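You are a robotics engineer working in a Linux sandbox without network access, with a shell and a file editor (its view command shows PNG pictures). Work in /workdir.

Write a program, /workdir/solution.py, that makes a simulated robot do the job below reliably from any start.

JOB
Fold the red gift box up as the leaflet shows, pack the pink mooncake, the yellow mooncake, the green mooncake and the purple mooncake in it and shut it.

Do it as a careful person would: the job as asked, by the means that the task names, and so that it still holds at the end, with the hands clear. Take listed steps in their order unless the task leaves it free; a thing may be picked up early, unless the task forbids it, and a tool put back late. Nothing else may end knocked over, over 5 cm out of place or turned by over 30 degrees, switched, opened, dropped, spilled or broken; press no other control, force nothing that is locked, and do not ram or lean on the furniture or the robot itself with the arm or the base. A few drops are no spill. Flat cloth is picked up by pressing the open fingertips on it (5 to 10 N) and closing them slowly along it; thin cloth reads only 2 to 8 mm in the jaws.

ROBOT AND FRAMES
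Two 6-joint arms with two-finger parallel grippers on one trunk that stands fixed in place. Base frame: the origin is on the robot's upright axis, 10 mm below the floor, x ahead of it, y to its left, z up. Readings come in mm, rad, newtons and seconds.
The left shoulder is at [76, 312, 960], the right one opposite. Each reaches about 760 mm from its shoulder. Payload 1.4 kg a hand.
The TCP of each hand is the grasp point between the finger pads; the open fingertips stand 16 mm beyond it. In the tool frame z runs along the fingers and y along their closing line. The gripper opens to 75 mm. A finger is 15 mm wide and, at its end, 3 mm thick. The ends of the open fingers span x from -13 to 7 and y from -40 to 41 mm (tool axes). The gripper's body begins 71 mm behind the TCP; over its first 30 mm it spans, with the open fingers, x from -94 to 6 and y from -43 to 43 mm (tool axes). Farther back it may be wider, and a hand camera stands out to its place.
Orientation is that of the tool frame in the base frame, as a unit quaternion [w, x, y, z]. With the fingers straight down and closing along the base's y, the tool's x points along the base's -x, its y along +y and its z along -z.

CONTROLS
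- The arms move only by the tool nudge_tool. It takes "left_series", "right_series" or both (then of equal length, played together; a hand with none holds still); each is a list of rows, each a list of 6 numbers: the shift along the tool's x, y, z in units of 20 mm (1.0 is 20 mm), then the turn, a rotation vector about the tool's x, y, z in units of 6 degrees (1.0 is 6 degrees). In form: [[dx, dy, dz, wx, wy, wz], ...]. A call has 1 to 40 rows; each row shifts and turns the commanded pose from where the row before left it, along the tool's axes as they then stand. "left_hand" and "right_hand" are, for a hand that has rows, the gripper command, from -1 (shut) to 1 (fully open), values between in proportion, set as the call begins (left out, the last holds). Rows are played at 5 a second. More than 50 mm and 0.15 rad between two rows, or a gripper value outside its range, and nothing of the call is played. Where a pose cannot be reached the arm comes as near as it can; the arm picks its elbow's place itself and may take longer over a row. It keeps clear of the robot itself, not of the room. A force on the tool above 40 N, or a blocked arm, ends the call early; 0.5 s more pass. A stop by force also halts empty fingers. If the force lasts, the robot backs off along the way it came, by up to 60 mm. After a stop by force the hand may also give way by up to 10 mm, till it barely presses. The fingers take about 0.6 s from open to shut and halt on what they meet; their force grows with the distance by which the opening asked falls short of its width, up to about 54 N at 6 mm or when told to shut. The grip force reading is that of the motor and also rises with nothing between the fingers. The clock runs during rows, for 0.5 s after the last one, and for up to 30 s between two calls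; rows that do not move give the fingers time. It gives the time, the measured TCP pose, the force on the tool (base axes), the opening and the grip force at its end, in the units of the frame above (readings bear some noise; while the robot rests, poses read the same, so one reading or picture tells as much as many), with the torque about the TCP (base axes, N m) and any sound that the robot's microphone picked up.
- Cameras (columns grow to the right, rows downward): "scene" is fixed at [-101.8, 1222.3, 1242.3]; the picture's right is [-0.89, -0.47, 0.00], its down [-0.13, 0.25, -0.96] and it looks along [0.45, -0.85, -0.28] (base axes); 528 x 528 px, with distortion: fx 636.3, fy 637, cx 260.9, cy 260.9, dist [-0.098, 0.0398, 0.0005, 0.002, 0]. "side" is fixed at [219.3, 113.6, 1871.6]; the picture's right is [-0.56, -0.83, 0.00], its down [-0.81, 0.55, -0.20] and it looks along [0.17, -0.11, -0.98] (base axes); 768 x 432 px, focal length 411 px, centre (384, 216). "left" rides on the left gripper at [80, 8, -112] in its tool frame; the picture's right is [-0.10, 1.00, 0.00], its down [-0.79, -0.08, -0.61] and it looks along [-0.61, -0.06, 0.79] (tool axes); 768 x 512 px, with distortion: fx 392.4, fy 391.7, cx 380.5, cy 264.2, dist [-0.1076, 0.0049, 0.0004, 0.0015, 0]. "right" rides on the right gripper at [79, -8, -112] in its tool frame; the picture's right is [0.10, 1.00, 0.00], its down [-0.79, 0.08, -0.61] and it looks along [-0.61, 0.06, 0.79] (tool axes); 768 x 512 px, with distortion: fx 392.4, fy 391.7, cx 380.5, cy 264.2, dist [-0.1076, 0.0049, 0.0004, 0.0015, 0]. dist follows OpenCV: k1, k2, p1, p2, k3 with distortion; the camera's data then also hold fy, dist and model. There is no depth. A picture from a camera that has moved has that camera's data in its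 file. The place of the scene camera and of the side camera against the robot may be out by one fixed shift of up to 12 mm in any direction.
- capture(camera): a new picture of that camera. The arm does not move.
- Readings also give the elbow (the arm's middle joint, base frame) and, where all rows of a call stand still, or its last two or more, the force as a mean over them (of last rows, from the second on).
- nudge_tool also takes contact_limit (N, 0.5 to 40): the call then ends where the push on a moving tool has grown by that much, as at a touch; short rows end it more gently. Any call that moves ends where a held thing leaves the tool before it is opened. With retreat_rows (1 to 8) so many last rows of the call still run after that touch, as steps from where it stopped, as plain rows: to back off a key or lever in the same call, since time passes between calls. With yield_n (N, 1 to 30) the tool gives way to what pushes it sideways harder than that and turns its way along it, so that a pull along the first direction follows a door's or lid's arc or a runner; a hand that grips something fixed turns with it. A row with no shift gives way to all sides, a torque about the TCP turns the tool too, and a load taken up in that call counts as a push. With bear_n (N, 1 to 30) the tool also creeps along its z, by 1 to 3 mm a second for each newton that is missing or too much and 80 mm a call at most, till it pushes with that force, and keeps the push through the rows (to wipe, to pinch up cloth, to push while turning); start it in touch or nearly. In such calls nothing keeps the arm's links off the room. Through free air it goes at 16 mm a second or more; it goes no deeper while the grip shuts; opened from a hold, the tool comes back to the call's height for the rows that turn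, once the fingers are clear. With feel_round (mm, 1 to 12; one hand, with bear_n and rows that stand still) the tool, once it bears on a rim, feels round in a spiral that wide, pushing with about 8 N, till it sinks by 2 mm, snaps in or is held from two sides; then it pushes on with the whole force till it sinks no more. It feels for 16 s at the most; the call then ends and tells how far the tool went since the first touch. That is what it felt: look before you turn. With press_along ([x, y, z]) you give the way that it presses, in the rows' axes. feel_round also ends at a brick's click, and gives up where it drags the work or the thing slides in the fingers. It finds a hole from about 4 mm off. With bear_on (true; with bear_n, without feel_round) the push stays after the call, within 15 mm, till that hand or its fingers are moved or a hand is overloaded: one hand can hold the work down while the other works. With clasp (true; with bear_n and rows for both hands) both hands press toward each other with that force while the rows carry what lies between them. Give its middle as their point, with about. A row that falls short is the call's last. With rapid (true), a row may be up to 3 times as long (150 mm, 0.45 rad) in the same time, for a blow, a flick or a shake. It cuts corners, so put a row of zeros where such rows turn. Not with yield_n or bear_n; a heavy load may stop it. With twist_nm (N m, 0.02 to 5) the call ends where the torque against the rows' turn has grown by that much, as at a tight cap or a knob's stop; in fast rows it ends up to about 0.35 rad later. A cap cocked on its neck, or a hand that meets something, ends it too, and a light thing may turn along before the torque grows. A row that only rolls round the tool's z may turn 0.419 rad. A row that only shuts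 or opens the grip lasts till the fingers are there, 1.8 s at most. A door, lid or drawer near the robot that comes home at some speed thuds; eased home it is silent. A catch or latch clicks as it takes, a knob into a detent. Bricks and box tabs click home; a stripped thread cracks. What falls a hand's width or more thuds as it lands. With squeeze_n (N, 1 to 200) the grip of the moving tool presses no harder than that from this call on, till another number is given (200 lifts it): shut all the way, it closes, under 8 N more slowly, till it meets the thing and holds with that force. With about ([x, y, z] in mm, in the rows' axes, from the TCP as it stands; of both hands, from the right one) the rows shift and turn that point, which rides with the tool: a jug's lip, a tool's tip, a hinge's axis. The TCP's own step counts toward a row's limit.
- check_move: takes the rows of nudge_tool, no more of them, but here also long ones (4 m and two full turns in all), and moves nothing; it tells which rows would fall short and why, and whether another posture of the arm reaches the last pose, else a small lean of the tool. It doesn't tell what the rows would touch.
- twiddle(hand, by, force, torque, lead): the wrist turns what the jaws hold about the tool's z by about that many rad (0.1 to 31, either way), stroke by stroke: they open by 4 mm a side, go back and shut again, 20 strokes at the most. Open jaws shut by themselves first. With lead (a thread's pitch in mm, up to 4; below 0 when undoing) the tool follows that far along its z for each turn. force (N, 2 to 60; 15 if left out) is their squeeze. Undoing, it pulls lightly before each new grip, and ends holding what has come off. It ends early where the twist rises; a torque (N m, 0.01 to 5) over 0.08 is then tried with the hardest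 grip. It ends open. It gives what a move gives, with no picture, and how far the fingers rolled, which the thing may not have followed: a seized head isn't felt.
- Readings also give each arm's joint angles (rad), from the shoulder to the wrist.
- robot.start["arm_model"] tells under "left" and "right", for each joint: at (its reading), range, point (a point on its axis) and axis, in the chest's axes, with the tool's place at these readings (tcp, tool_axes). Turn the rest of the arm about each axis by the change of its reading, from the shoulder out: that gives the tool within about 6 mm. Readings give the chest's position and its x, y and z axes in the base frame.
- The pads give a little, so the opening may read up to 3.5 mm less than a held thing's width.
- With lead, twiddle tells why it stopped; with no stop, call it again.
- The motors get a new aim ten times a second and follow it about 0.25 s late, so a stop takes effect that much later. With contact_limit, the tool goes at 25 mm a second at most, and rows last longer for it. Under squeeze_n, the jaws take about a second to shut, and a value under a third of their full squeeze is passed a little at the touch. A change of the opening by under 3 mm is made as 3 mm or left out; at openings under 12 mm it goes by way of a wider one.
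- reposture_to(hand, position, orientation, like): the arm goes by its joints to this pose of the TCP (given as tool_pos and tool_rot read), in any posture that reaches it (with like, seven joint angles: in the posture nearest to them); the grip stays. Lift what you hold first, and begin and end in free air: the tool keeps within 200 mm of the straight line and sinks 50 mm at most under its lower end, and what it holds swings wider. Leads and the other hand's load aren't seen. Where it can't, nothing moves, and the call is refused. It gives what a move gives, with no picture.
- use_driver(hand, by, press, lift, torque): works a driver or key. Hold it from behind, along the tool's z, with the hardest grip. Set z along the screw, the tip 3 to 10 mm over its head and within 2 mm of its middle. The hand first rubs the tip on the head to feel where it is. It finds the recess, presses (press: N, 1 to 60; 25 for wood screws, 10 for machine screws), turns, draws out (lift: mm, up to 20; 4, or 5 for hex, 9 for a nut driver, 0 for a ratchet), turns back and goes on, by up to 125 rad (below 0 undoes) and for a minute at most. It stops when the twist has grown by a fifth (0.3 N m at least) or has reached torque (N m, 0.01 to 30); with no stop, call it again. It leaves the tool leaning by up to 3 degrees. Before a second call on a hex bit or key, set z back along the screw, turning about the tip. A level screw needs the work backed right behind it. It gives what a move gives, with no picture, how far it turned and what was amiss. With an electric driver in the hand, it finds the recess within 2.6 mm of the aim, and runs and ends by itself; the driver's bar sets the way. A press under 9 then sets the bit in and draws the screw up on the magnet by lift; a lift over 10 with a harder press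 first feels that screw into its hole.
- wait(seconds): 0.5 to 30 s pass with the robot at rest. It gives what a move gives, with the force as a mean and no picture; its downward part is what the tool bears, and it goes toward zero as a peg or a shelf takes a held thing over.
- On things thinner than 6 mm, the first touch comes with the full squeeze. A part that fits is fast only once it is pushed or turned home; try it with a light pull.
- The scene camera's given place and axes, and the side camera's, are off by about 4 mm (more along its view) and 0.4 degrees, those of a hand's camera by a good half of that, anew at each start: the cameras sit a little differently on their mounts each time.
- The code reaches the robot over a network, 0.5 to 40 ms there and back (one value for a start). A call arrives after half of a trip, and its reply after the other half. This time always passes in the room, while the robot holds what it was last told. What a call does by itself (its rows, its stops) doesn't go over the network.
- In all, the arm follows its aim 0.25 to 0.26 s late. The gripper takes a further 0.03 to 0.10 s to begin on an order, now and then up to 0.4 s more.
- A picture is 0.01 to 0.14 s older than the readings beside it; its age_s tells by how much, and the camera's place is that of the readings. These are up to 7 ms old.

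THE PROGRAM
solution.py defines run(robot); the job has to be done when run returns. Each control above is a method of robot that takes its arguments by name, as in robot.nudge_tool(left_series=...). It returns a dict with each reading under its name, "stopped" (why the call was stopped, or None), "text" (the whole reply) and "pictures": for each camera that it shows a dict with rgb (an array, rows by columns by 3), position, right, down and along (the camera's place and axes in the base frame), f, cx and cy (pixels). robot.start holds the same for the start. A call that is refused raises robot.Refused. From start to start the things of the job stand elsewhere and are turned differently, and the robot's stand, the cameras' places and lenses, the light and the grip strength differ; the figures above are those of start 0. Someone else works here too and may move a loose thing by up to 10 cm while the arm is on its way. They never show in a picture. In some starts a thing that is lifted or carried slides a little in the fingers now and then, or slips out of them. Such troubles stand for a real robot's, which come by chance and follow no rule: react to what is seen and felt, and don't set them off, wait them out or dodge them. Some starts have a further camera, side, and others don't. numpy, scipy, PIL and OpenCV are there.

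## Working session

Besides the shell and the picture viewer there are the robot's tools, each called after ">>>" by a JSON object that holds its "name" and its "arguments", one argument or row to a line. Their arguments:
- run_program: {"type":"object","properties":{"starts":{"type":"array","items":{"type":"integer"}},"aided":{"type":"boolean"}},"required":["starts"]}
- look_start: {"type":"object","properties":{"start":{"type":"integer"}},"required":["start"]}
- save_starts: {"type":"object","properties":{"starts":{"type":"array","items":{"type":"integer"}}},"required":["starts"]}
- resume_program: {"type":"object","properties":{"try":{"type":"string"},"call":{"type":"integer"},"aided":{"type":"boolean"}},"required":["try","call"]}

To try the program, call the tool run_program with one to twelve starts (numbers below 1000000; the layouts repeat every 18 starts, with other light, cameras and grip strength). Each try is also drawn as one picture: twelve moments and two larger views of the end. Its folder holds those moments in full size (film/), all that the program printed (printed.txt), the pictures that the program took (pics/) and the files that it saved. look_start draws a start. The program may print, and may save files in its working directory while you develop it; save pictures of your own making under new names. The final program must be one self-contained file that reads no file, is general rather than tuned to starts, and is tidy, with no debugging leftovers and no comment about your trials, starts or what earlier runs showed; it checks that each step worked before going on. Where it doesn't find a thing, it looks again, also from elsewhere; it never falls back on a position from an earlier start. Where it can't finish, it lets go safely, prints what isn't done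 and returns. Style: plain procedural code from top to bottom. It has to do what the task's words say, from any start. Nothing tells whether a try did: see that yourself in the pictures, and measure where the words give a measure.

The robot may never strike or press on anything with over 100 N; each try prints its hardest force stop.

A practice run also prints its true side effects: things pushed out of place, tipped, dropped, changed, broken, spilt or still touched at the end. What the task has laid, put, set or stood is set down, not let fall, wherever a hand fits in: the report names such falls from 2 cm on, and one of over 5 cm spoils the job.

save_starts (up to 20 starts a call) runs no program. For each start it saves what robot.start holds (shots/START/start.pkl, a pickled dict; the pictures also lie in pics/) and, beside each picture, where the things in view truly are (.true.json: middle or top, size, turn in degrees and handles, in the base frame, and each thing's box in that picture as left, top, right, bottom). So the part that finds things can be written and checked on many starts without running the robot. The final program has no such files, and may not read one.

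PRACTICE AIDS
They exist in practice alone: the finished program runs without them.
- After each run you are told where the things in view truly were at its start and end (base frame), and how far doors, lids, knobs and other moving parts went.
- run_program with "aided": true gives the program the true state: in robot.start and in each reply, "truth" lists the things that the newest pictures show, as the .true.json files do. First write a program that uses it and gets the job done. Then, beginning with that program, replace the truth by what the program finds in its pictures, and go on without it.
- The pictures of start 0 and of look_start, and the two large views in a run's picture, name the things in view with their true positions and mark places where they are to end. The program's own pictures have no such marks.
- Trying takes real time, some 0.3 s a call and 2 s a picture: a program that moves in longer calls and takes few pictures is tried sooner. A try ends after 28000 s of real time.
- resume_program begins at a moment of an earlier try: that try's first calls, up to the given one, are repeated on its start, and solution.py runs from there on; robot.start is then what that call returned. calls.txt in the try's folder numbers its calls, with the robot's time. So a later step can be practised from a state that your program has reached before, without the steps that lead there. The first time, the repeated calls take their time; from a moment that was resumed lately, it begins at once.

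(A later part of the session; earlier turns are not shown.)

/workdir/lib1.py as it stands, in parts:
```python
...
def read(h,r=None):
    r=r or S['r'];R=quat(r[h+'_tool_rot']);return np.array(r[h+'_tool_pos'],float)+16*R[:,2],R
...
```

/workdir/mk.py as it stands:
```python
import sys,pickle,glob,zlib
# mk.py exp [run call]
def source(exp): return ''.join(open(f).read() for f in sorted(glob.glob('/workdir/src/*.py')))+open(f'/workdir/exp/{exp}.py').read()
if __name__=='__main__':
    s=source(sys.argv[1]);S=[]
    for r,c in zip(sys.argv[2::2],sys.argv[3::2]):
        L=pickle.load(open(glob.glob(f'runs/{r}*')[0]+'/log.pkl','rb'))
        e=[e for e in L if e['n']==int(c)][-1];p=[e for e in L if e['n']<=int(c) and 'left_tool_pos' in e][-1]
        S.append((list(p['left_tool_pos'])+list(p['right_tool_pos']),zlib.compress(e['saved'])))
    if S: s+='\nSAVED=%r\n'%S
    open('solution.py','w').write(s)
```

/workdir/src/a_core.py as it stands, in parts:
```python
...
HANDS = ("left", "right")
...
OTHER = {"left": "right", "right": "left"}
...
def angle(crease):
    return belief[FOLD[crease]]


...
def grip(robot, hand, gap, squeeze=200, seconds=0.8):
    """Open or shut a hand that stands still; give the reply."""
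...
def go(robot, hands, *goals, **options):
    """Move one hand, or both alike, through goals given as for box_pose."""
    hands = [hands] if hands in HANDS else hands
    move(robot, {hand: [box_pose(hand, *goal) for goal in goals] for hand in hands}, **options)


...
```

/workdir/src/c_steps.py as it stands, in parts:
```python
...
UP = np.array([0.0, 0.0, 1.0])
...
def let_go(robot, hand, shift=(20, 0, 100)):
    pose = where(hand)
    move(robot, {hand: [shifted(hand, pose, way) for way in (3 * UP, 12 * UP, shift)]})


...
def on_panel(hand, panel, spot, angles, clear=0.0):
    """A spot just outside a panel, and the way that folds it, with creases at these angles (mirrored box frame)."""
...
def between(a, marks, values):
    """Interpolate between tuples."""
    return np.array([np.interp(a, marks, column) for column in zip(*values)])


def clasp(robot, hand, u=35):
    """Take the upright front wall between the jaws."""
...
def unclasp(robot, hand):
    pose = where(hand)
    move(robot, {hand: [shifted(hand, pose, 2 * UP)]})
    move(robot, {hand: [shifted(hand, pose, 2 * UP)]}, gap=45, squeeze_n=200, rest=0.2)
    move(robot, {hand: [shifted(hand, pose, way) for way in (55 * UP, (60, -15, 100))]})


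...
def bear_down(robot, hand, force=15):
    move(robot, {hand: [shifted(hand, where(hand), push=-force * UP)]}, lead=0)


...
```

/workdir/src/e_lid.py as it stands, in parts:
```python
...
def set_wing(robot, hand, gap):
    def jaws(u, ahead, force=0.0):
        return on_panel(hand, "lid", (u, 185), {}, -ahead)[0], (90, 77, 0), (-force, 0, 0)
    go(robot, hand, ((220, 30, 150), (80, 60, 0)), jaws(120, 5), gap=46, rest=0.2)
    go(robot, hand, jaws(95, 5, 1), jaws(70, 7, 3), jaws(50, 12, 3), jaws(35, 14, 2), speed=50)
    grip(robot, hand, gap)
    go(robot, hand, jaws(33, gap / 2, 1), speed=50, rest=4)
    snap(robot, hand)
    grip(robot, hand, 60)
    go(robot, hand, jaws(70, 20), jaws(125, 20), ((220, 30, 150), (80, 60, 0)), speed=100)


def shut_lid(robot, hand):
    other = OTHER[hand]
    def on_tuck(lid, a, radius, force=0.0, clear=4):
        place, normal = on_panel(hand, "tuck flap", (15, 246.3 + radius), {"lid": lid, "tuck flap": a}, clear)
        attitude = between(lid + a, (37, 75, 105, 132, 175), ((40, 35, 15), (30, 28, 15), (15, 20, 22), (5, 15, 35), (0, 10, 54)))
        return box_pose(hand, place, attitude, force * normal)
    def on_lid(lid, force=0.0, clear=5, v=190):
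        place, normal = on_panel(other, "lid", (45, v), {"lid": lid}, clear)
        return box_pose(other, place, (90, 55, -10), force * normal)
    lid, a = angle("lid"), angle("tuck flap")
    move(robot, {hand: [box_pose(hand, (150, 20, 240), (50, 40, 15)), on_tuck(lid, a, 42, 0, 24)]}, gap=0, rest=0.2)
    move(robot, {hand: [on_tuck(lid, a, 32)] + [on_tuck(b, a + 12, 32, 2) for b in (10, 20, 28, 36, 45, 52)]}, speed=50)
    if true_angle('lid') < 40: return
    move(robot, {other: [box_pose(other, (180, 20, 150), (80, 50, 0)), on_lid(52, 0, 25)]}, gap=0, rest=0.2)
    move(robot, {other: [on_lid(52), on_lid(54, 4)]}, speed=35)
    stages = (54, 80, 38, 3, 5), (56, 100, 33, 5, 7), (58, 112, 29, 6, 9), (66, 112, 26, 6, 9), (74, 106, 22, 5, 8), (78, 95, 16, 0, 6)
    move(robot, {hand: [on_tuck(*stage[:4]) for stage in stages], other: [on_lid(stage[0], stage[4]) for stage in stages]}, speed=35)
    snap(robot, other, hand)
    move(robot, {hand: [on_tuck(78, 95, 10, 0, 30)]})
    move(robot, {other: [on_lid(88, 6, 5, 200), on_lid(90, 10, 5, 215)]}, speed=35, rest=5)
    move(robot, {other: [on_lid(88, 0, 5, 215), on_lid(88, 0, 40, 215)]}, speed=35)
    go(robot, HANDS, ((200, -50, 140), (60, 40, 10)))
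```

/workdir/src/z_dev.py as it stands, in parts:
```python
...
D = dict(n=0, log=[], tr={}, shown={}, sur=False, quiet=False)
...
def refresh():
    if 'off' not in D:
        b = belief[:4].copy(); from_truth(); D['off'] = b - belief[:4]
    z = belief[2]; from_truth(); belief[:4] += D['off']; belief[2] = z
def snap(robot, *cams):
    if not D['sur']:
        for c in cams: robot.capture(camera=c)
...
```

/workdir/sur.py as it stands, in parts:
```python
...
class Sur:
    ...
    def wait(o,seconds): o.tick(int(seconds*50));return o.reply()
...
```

>>> {"name": "resume_program", "arguments": {
  "try": "068_start2",
  "call": 430,
  "aided": true
}}

```text
start 2: the program ran to its end; ended at 824 s after 12 calls; force stops 0; side effects: none; picture: runs/070_start2/film.png
truly, at the start (base frame, mm): red gift box middle [308.0, 19.0, 747.0], turned -83.0 degrees; pink mooncake middle [507.0, -232.0, 758.0], turned -104.0 degrees; red gift box inside top [312.0, 19.0, 749.0], turned -83.0 degrees; yellow mooncake middle [612.0, -121.0, 758.0], turned -147.0 degrees; green mooncake middle [393.0, 332.0, 758.0], turned -173.0 degrees; purple mooncake middle [520.0, 343.0, 758.0], turned 131.0 degrees; red gift box right wall top middle [326.0, -130.0, 747.0], turned to 0.0 degrees (shut 90.0, open 0.0); red gift box right outer wall middle [322.0, -98.0, 747.0], turned to 0.0 degrees (shut 90.0, open 0.0); red gift box right inner wall middle [330.0, -161.0, 747.0], turned to 0.0 degrees (shut 90.0, open 0.0); red gift box left inner wall middle [285.0, 199.0, 747.0], turned to 0.0 degrees (shut 90.0, open 0.0); red gift box left wall top middle [289.0, 168.0, 747.0], turned to 0.0 degrees (shut 90.0, open 0.0); red gift box right front ear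 middle [231.0, -105.0, 747.0], turned to -0.0 degrees (shut 90.0, open 0.0); red gift box left back ear middle [385.0, 143.0, 747.0], turned to 0.0 degrees (shut 90.0, open 0.0); red gift box left outer wall middle [293.0, 136.0, 747.0], turned to 0.0 degrees (shut 90.0, open 0.0); red gift box right back ear middle [413.0, -82.0, 747.0], turned to 0.0 degrees (shut 90.0, open 0.0); red gift box front wall middle [216.0, 7.0, 747.0], turned to 0.0 degrees (shut 90.0, open 0.0)
truly, at the end (base frame, mm): red gift box middle [420.0, -15.0, 747.0], turned -92.0 degrees; pink mooncake middle [447.0, -50.0, 761.0], turned -90.0 degrees; red gift box inside top [424.0, -15.0, 749.0], turned -92.0 degrees; yellow mooncake middle [392.0, -44.0, 761.0], turned 177.0 degrees; green mooncake middle [450.0, 11.0, 761.0], turned 177.0 degrees; purple mooncake middle [390.0, 15.0, 761.0], turned 88.0 degrees; red gift box front wall middle [356.0, -13.0, 776.0], turned to 89.6 degrees (shut 90.0, open 0.0); red gift box right wall top middle [416.0, -100.0, 806.0], turned to 81.5 degrees (shut 90.0, open 0.0); red gift box right front ear middle [381.0, -99.0, 775.0], turned to 89.6 degrees (shut 90.0, open 0.0); red gift box right lid wing middle [457.0, -100.0, 869.0], turned to 73.6 degrees (shut 90.0, open 0.0); red gift box tuck flap middle [461.0, -17.0, 946.0], turned to 49.1 degrees (shut 90.0, open 0.0); red gift box right inner wall middle [417.0, -96.0, 778.0], turned to 97.7 degrees (shut 90.0, open 0.0); red gift box lid middle [481.0, -17.0, 868.0], turned to -0.2 degrees (shut 90.0, open 0.0); red gift box right outer wall middle [416.0, -103.0, 777.0], turned to 89.6 degrees (shut 90.0, open 0.0); red gift box left wall top middle [423.0, 70.0, 806.0], turned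 to 80.8 degrees (shut 90.0, open 0.0); red gift box left lid wing middle [464.0, 67.0, 869.0], turned to 72.3 degrees (shut 90.0, open 0.0)
truly, parts that move: red gift box right wall top turns from 90 (shut) to 0 (open) degrees: 0 at the start, 0 to 81.5 on the way, 81.5 at the end; red gift box right outer wall turns from 90 (shut) to 0 (open) degrees: 0 at the start, 0 to 89.6 on the way, 89.6 at the end; red gift box right inner wall turns from 90 (shut) to 0 (open) degrees: 0 at the start, 0 to 97.7 on the way, 97.7 at the end; red gift box left inner wall turns from 90 (shut) to 0 (open) degrees: 0 at the start, 0 to 98.4 on the way, 98.4 at the end; red gift box left wall top turns from 90 (shut) to 0 (open) degrees: 0 at the start, 0 to 80.8 on the way, 80.8 at the end; red gift box right front ear turns from 90 (shut) to 0 (open) degrees: -0 at the start, -0 to 89.6 on the way, 89.6 at the end; red gift box left back ear turns from 90 (shut) to 0 (open) degrees: 0 at the start, 0 to 0 on the way, 0 at the end; red gift box left outer wall turns from 90 (shut) to 0 (open) degrees: 0 at the start, 0 to 89.6 on the way, 89.6 at the end
```

```bash
cd /workdir && ./o - "main|park|clasp" | sed -E 's/[GPY]M=[^ ]* //g'
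```

```text
== runs/070_start2
431 move r(150 20 240)e(3 -2 -4)F(-1 -2 0) BL=767,77,879/-86 BW=90 FW=90 L=-4 LBE=90 LFE=90 LIW=98 LLW=72 LOW=90 LWT=81 RBE=90 RFE=90 RGB=420,-15,
432 move r(15 71 231)e(-2 -1 1)F(2 -4 -2)   
433 move r(15 59 212)e(2 0 -2)F(-2 3 1)   
434 move r(15 2 197)e(2 -5 -6)F(-1 3 2) L=14 TF=56  
435 move r(15 -21 185)e(2 3 -4)F(-1 4 2) L=19 TF=60  
436 move r(15 -37 173)e(2 1 -2)F(-1 2 2) TF=71  
437 move r(15 -52 158)e(6 -6 -9)F(-2 3 0) L=0 TF=49  
438 move r(15 -66 139)e(7 -4 -8)F(-2 2 0)   
439 move r(15 -75 123)e(7 -3 -7)F(-2 1 0)   
END t=0 BL=767,77,879/-86 BW=91 FW=90 LBE=90 LFE=90 LIW=98 LLW=72 LOW=90 LWT=81 RBE=90 RFE=90 RGB=420,-15,747/-92 RIW=98 RLW=74 ROW=90 RWT=82 TF=4
```

```bash
cd /workdir
python3 - <<'E'
s=open('src/e_lid.py').read()
a=s.index('    go(robot, hand, jaws(95, 5, 1)');b=s.index('def shut_lid')
s=s[:a]+'''    go(robot, hand, jaws(95, 5, 1), jaws(70, 7, 3), jaws(54, 6, 2), speed=50)
    grip(robot, hand, 0, 12, 3)
    snap(robot, hand)
    go(robot, hand, jaws(54, 28), gap=75, squeeze_n=200, speed=25)
    go(robot, hand, jaws(125, 28), ((220, 30, 150), (80, 60, 0)), speed=100)


'''+s[b:]
open('src/e_lid.py','w').write(s)
E
cat > exp/h2.py <<'E'
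def main(robot):
    refresh(); D['split']=['shut_lid']
    for h in HANDS:
        o=OTHER[h]
        clasp(robot,o);bear_down(robot,o);refresh()
        set_wing(robot,h,23);refresh()
        unclasp(robot,o);go(robot,o,((220,-30,150),(60,35,10)));refresh()
    shut_lid(robot,'right')
    robot.wait(seconds=20)
    snap(robot,'right','scene')
E
python3 mk.py h2 066 381
```

```text
(no output)
```

>>> {"name": "resume_program", "arguments": {
  "try": "066_start2",
  "call": 381,
  "aided": true
}}

```text
start 2: the program ran to its end; ended at 785 s after 52 calls; force stops 0; side effects: giftbox lid is still touched; picture: runs/071_start2/film.png
truly, at the start (base frame, mm): red gift box middle [308.0, 19.0, 747.0], turned -83.0 degrees; pink mooncake middle [507.0, -232.0, 758.0], turned -104.0 degrees; red gift box inside top [312.0, 19.0, 749.0], turned -83.0 degrees; yellow mooncake middle [612.0, -121.0, 758.0], turned -147.0 degrees; green mooncake middle [393.0, 332.0, 758.0], turned -173.0 degrees; purple mooncake middle [520.0, 343.0, 758.0], turned 131.0 degrees; red gift box right wall top middle [326.0, -130.0, 747.0], turned to 0.0 degrees (shut 90.0, open 0.0); red gift box right outer wall middle [322.0, -98.0, 747.0], turned to 0.0 degrees (shut 90.0, open 0.0); red gift box right inner wall middle [330.0, -161.0, 747.0], turned to 0.0 degrees (shut 90.0, open 0.0); red gift box left inner wall middle [285.0, 199.0, 747.0], turned to 0.0 degrees (shut 90.0, open 0.0); red gift box left wall top middle [289.0, 168.0, 747.0], turned to 0.0 degrees (shut 90.0, open 0.0); red gift box right front ear middle [231.0, -105.0, 747.0], turned to -0.0 degrees (shut 90.0, open 0.0); red gift box left back ear middle [385.0, 143.0, 747.0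], turned to 0.0 degrees (shut 90.0, open 0.0); red gift box left outer wall middle [293.0, 136.0, 747.0], turned to 0.0 degrees (shut 90.0, open 0.0); red gift box right back ear middle [413.0, -82.0, 747.0], turned to 0.0 degrees (shut 90.0, open 0.0); red gift box front wall middle [216.0, 7.0, 747.0], turned to 0.0 degrees (shut 90.0, open 0.0)
truly, at the end (base frame, mm): red gift box middle [428.0, -9.0, 747.0], turned -86.0 degrees; pink mooncake middle [462.0, -37.0, 761.0], turned -83.0 degrees; red gift box inside top [432.0, -9.0, 749.0], turned -86.0 degrees; yellow mooncake middle [404.0, -40.0, 761.0], turned -176.0 degrees; green mooncake middle [455.0, 22.0, 761.0], turned -176.0 degrees; purple mooncake middle [395.0, 19.0, 761.0], turned 94.0 degrees; red gift box left wall top middle [421.0, 76.0, 806.0], turned to 80.8 degrees (shut 90.0, open 0.0); red gift box tuck flap middle [348.0, -15.0, 793.0], turned to 47.2 degrees (shut 90.0, open 0.0); red gift box left lid wing middle [420.0, 65.0, 787.0], turned to 97.4 degrees (shut 90.0, open 0.0); red gift box left inner wall middle [421.0, 72.0, 778.0], turned to 98.4 degrees (shut 90.0, open 0.0); red gift box left outer wall middle [421.0, 79.0, 777.0], turned to 89.6 degrees (shut 90.0, open 0.0); red gift box left front ear middle [386.0, 73.0, 775.0], turned to 89.6 degrees (shut 90.0, open 0.0); red gift box front wall middle [364.0, -14.0, 776.0], turned to 90.1 degrees (shut 90.0, open 0.0); red gift box lid middle [428.0, -9.0, 808.0], turned to 86.1 degrees (shut 90.0, open 0.0); red gift box back wall middle [491.0, -4.0, 777.0], turned to 91.3 degrees (shut 90.0, open 0.0); red gift box right front ear middle [399.0, -96.0, 775.0], turned to 89.6 degrees (shut 90.0, open 0.0)
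truly, parts that move: red gift box right wall top turns from 90 (shut) to 0 (open) degrees: 0 at the start, 0 to 81.6 on the way, 81.5 at the end; red gift box right outer wall turns from 90 (shut) to 0 (open) degrees: 0 at the start, 0 to 89.6 on the way, 89.6 at the end; red gift box right inner wall turns from 90 (shut) to 0 (open) degrees: 0 at the start, 0 to 97.7 on the way, 97.7 at the end; red gift box left inner wall turns from 90 (shut) to 0 (open) degrees: 0 at the start, 0 to 98.4 on the way, 98.4 at the end; red gift box left wall top turns from 90 (shut) to 0 (open) degrees: 0 at the start, 0 to 80.8 on the way, 80.8 at the end; red gift box right front ear turns from 90 (shut) to 0 (open) degrees: -0 at the start, -0 to 89.6 on the way, 89.6 at the end; red gift box left back ear turns from 90 (shut) to 0 (open) degrees: 0 at the start, 0 to 89.6 on the way, 89.6 at the end; red gift box left outer wall turns from 90 (shut) to 0 (open) degrees: 0 at the start, 0 to 89.6 on the way, 89.6 at the end
```

```bash
cd /workdir && ./o - "main|park|clasp" | sed -E 's/[GPY]M=[^ ]* //g'
```

```text
== runs/071_start2
385 bear_do r(35 -64 28)e(1 -4 -2)F(0 1 16)g2.6/27   
386 set_win l(120 65 122)e(2 -5 -4)F(0 -2 1)g45.0/0   
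387 set_win l(54 64 123)e(2 -2 -2)F(4 0 0)g45.0/1 LLW=130  
388 grip l (0, 12, 3) (53 61 122) g6.0/11 L=0 LLW=172 
390 set_win l(54 42 124)e(2 -1 -4)F(0 3 -1) L=-2 LLW=98  
391 set_win l(220 30 150)e(-2 4 0)F(0 -1 0)   
399 bear_do l(37 -64 30)e(2 -3 -3)F(-1 2 13)g2.8/26   
400 set_win r(120 62 122)e(0 -3 -3)F(1 1 2)g44.8/0   
401 set_win r(54 61 122)e(0 -4 -2)F(2 1 0)g44.8/0 RLW=128  
402 grip r (0, 12, 3) (52 59 121) g6.0/10 L=1 RLW=172 
404 set_win r(54 39 124)e(0 -2 -3)F(0 2 -1) L=-2 RLW=98  
405 set_win r(220 30 150)e(-2 0 -1)F(-1 0 -2)   
410 move r(150 20 240)e(-2 -3 1)F(0 1 -1)   
411 move r(15 52 230)e(-1 -4 -3)F(2 -3 -2)   
412 move r(15 46 208)e(0 -2 -2)F(-1 4 1)   
413 move r(15 13 196)e(1 -4 -6)F(-2 3 2) BW=91 L=14 TF=52  
414 move r(15 -10 185)e(3 -1 -6)F(-1 3 2) L=22 TF=54  
415 move r(15 -27 173)e(3 0 -4)F(-1 3 1) L=28  
416 move r(15 -42 160)e(3 1 -3)F(-1 3 2) L=36 TF=56  
417 move r(15 -56 142)e(3 1 -3)F(-1 2 2) L=44  
418 move r(15 -65 127)e(4 -1 -3)F(-1 2 1) L=50 TF=58  
419 move l(180 20 150)e(5 2 -4)F(-1 -2 -1)   
420 move l(45 26 121)e(0 -1 0)F(0 -3 0)   
421 move l(45 14 105)e(2 -2 -4)F(1 3 0)   
422 move l(45 12 103)e(2 -4 -5)F(-1 4 0)   
423 move r(15 -67 109)e(6 -5 -5)F(-1 0 1) l(45 12 103)e(4 -17 -11)F(0 3 1) L=61 TF=56  
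424 move r(15 -56 100)e(9 -1 -7)F(1 -1 2) l(45 11 102)e(7 -23 -15)F(-1 4 2) L=68 RGB=426,-9,747/-86  
425 move r(15 -50 97)e(4 11 6)F(1 1 1) l(45 9 100)e(10 -30 -17)F(0 2 2) L=72 TF=49  
426 move r(15 -54 84)e(3 17 12)F(0 1 2) l(45 4 92)e(15 -32 -22)F(0 2 2) L=81  
427 move r(15 -59 72)e(0 16 12)F(0 0 1) l(45 0 83)e(14 -23 -21)F(0 0 3) L=86  
428 move r(15 -63 70)e(0 2 -1)F(-1 2 -2) l(45 -1 79)e(12 -14 -17)F(1 1 4) TF=47  
   SOUND ["right hand out of reach, approached as far as the arm can: row 1 (row 1: the arm would meet the robot's body; short by 20.0 mm and 0.035 rad)"]
433 shut_li r(12 -72 70)e(0 0 0)F(-2 2 -2)   
UNFINISHED a hand could not get to where it was sent
END t=785 BL=767,77,879/-86 BW=91 FW=90 L=86 LBE=90 LFE=90 LIW=98 LLW=97 LOW=90 LWT=81 RBE=90 RFE=90 RGB=428,-9,747/-86 RIW=98 RLW=98 ROW=90 RWT=
```

```bash
cd /workdir
python3 - <<'E'
s=open('src/e_lid.py').read()
s=s[:s.index('def shut_lid')]+'''def shut_lid(robot, hand):
    other = OTHER[hand]
    def on_tuck(lid, a, radius, force=0.0, down=0.0, clear=4):
        place, normal = on_panel(hand, "tuck flap", (-8, 246.3 + radius), {"lid": lid, "tuck flap": a}, clear)
        attitude = between(lid + a, (37, 75, 105, 132, 175), ((40, 35, 15), (30, 28, 15), (15, 20, 22), (5, 15, 33), (0, 10, 47)))
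        return place, attitude, force * normal - down * UP
    lid, a = angle("lid"), angle("tuck flap")
    go(robot, other, ((200, 100, 120), (0, 50, 0)), ((110, 95, 40), (0, 52, 0)), gap=0)
    go(robot, hand, ((150, 20, 240), (50, 40, 15)), on_tuck(lid, a, 42, 0, 0, 24), gap=0, rest=0.2)
    go(robot, hand, on_tuck(lid, a, 32), *[on_tuck(b, a + 12, 32, 2) for b in (10, 25, 40)], speed=50)
    go(robot, other, ((5, 80, 14), (8, 52, 0)), rest=0.2, speed=100)
    go(robot, other, ((0, 75, 1), (8, 52, 0)), speed=35)
    bear_down(robot, other, 12)
    go(robot, hand, *[on_tuck(*stage) for stage in ((45, 78, 35, 3.5), (50, 98, 35, 5), (55, 112, 33, 5.5, 1), (64, 112, 30, 5.5, 2.5),
                                                    (72, 108, 27, 5.5, 3), (77, 103, 24, 5, 3))], speed=35, rest=2)
    snap(robot, 'scene', hand)
    go(robot, hand, on_tuck(77, 98, 22, 1, 1), on_tuck(77, 98, 18, 0, 0, 12), ((0, -62, 110), (0, 10, 35)), ((0, -40, 108), (0, 10, 25)), speed=50)
    go(robot, hand, ((0, -45, 63), (0, 10, 25), -3 * UP), ((0, -45, 61), (0, 10, 25), -8 * UP), speed=35, rest=5)
    go(robot, hand, ((0, -45, 66), (0, 10, 25)), ((0, -45, 100), (0, 10, 25)), speed=35)
    let_go(robot, other, (100, 20, 40))
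    go(robot, HANDS, ((200, -50, 140), (60, 40, 10)))
'''
open('src/e_lid.py','w').write(s)
E
cat > exp/h2.py <<'E'
def main(robot):
    refresh(); D['split']=['shut_lid']
    shut_lid(robot,'right')
    robot.wait(seconds=20)
    snap(robot,'right','scene')
E
python3 mk.py h2 071 409
```

```text
(no output)
```

>>> {"name": "resume_program", "arguments": {
  "try": "071_start2",
  "call": 409,
  "aided": true
}}

```text
start 2: the program ran to its end; ended at 826 s after 32 calls; force stops 0; side effects: none; picture: runs/072_start2/film.png
truly, at the start (base frame, mm): red gift box middle [308.0, 19.0, 747.0], turned -83.0 degrees; pink mooncake middle [507.0, -232.0, 758.0], turned -104.0 degrees; red gift box inside top [312.0, 19.0, 749.0], turned -83.0 degrees; yellow mooncake middle [612.0, -121.0, 758.0], turned -147.0 degrees; green mooncake middle [393.0, 332.0, 758.0], turned -173.0 degrees; purple mooncake middle [520.0, 343.0, 758.0], turned 131.0 degrees; red gift box right wall top middle [326.0, -130.0, 747.0], turned to 0.0 degrees (shut 90.0, open 0.0); red gift box right outer wall middle [322.0, -98.0, 747.0], turned to 0.0 degrees (shut 90.0, open 0.0); red gift box right inner wall middle [330.0, -161.0, 747.0], turned to 0.0 degrees (shut 90.0, open 0.0); red gift box left inner wall middle [285.0, 199.0, 747.0], turned to 0.0 degrees (shut 90.0, open 0.0); red gift box left wall top middle [289.0, 168.0, 747.0], turned to 0.0 degrees (shut 90.0, open 0.0); red gift box right front ear middle [231.0, -105.0, 747.0], turned to -0.0 degrees (shut 90.0, open 0.0); red gift box left back ear middle [385.0, 143.0, 747.0], turned to 0.0 degrees (shut 90.0, open 0.0); red gift box left outer wall middle [293.0, 136.0, 747.0], turned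 to 0.0 degrees (shut 90.0, open 0.0); red gift box right back ear middle [413.0, -82.0, 747.0], turned to 0.0 degrees (shut 90.0, open 0.0); red gift box front wall middle [216.0, 7.0, 747.0], turned to 0.0 degrees (shut 90.0, open 0.0)
truly, at the end (base frame, mm): red gift box middle [420.0, -11.0, 747.0], turned -90.0 degrees; pink mooncake middle [451.0, -42.0, 761.0], turned -87.0 degrees; red gift box inside top [424.0, -11.0, 749.0], turned -90.0 degrees; yellow mooncake middle [393.0, -41.0, 761.0], turned -180.0 degrees; green mooncake middle [449.0, 17.0, 761.0], turned 179.0 degrees; purple mooncake middle [389.0, 18.0, 761.0], turned 90.0 degrees; red gift box left lid wing middle [442.0, 63.0, 859.0], turned to 97.4 degrees (shut 90.0, open 0.0); red gift box right lid wing middle [443.0, -85.0, 859.0], turned to 97.7 degrees (shut 90.0, open 0.0); red gift box right wall top middle [420.0, -97.0, 806.0], turned to 81.5 degrees (shut 90.0, open 0.0); red gift box left wall top middle [419.0, 74.0, 806.0], turned to 80.8 degrees (shut 90.0, open 0.0); red gift box right outer wall middle [420.0, -100.0, 777.0], turned to 89.6 degrees (shut 90.0, open 0.0); red gift box left outer wall middle [419.0, 77.0, 777.0], turned to 89.6 degrees (shut 90.0, open 0.0); red gift box right inner wall middle [420.0, -93.0, 778.0], turned to 97.7 degrees (shut 90.0, open 0.0); red gift box left inner wall middle [419.0, 70.0, 778.0], turned to 98.4 degrees (shut 90.0, open 0.0); red gift box tuck flap middle [416.0, -11.0, 925.0], turned to 64.0 degrees (shut 90.0, open 0.0); red gift box lid middle [463.0, -11.0, 864.0], turned to 20.0 degrees (shut 90.0, open 0.0)
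truly, parts that move: red gift box right wall top turns from 90 (shut) to 0 (open) degrees: 0 at the start, 0 to 81.6 on the way, 81.5 at the end; red gift box right outer wall turns from 90 (shut) to 0 (open) degrees: 0 at the start, 0 to 89.6 on the way, 89.6 at the end; red gift box right inner wall turns from 90 (shut) to 0 (open) degrees: 0 at the start, 0 to 97.7 on the way, 97.7 at the end; red gift box left inner wall turns from 90 (shut) to 0 (open) degrees: 0 at the start, 0 to 98.4 on the way, 98.4 at the end; red gift box left wall top turns from 90 (shut) to 0 (open) degrees: 0 at the start, 0 to 80.8 on the way, 80.8 at the end; red gift box right front ear turns from 90 (shut) to 0 (open) degrees: -0 at the start, -0 to 89.6 on the way, 89.6 at the end; red gift box left back ear turns from 90 (shut) to 0 (open) degrees: 0 at the start, 0 to 89.6 on the way, 89.6 at the end; red gift box left outer wall turns from 90 (shut) to 0 (open) degrees: 0 at the start, 0 to 89.6 on the way, 89.6 at the end
```

```bash
cd /workdir && ./o - "main|park|clasp" | sed -E 's/[GPY]M=[^ ]* //g'
```

```text
== runs/072_start2
410 move l(200 100 120)e(3 0 -3)F(-2 -4 0) BL=767,77,879/-86 BW=90 FW=90 L=-2 LBE=90 LFE=90 LIW=98 LLW=98 LOW=90 LWT=81 RBE=90 RFE=90 RGB=417,-10,
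411 move l(110 95 40)e(2 -3 2)F(0 0 1)   
412 move r(150 20 240)e(-2 -3 0)F(0 -1 -2)   
413 move r(-8 52 230)e(-1 -4 -1)F(2 -4 -1)   
414 move r(-8 46 208)e(1 -2 -3)F(-2 3 0)   
415 move r(-8 13 196)e(1 -5 -7)F(-2 3 3) L=14 TF=52  
416 move r(-8 -21 178)e(3 0 -5)F(-1 4 2) L=26 TF=54  
417 move r(-8 -48 152)e(4 1 -4)F(-1 2 2) L=40  
418 shut_li l(5 80 14)e(-1 -2 2)F(1 -2 2) TF=57  
419 shut_li l(0 75 1)e(0 0 3)F(0 0 1)   
420 bear_do l(0 75 4)e(6 1 -13)F(0 3 10)   
421 move r(-8 -56 131)e(5 -2 -6)F(-1 1 2) L=48 TF=66  
422 move r(-8 -53 111)e(6 -3 -2)F(1 -4 6) L=54 TF=80  
423 move r(-8 -49 99)e(6 -6 -4)F(1 -6 4) L=57 RGB=420,-10,747/-91 TF=98  
424 move r(-8 -54 84)e(8 12 0)F(1 0 2) L=26 TF=63  
425 move r(-8 -58 71)e(9 13 1)F(1 0 2) TF=60  
426 move r(-8 -61 63)e(9 12 0)F(0 0 1)   
429 move r(-8 -63 66)e(6 4 -4)F(-2 1 -1) TF=56  
430 move r(-8 -70 70)e(1 3 0)F(-2 2 0)   
431 move r(0 -62 110)e(-3 1 0)F(0 -1 -1)   
432 move r(0 -40 108)e(-2 -4 1)F(2 -3 1) L=16 TF=84  
433 move r(0 -45 63)e(2 -7 3)F(0 -6 8) L=28 TF=111  
434 move r(0 -45 61)e(4 -7 1)F(2 -7 14)  
435 move r(0 -45 66)e(3 -5 -3)F(1 -2 -1)   
436 move r(0 -45 100)e(-1 -2 -3)F(-1 -2 0) L=19 TF=90  
437 let_go l(107 95 31)e(1 2 -6)F(0 -2 1)   
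438 shut_li l(200 -50 140)e(-2 0 2)F(0 2 1) r(200 -50 140)e(2 0 -4)F(-1 -3 -1)  
END t=0 BL=767,77,879/-86 BW=91 FW=90 L=20 LBE=90 LFE=90 LIW=98 LLW=97 LOW=90 LWT=81 RBE=90 RFE=90 RGB=420,-11,747/-90 RIW=98 RLW=98 ROW=90 RWT=82
```

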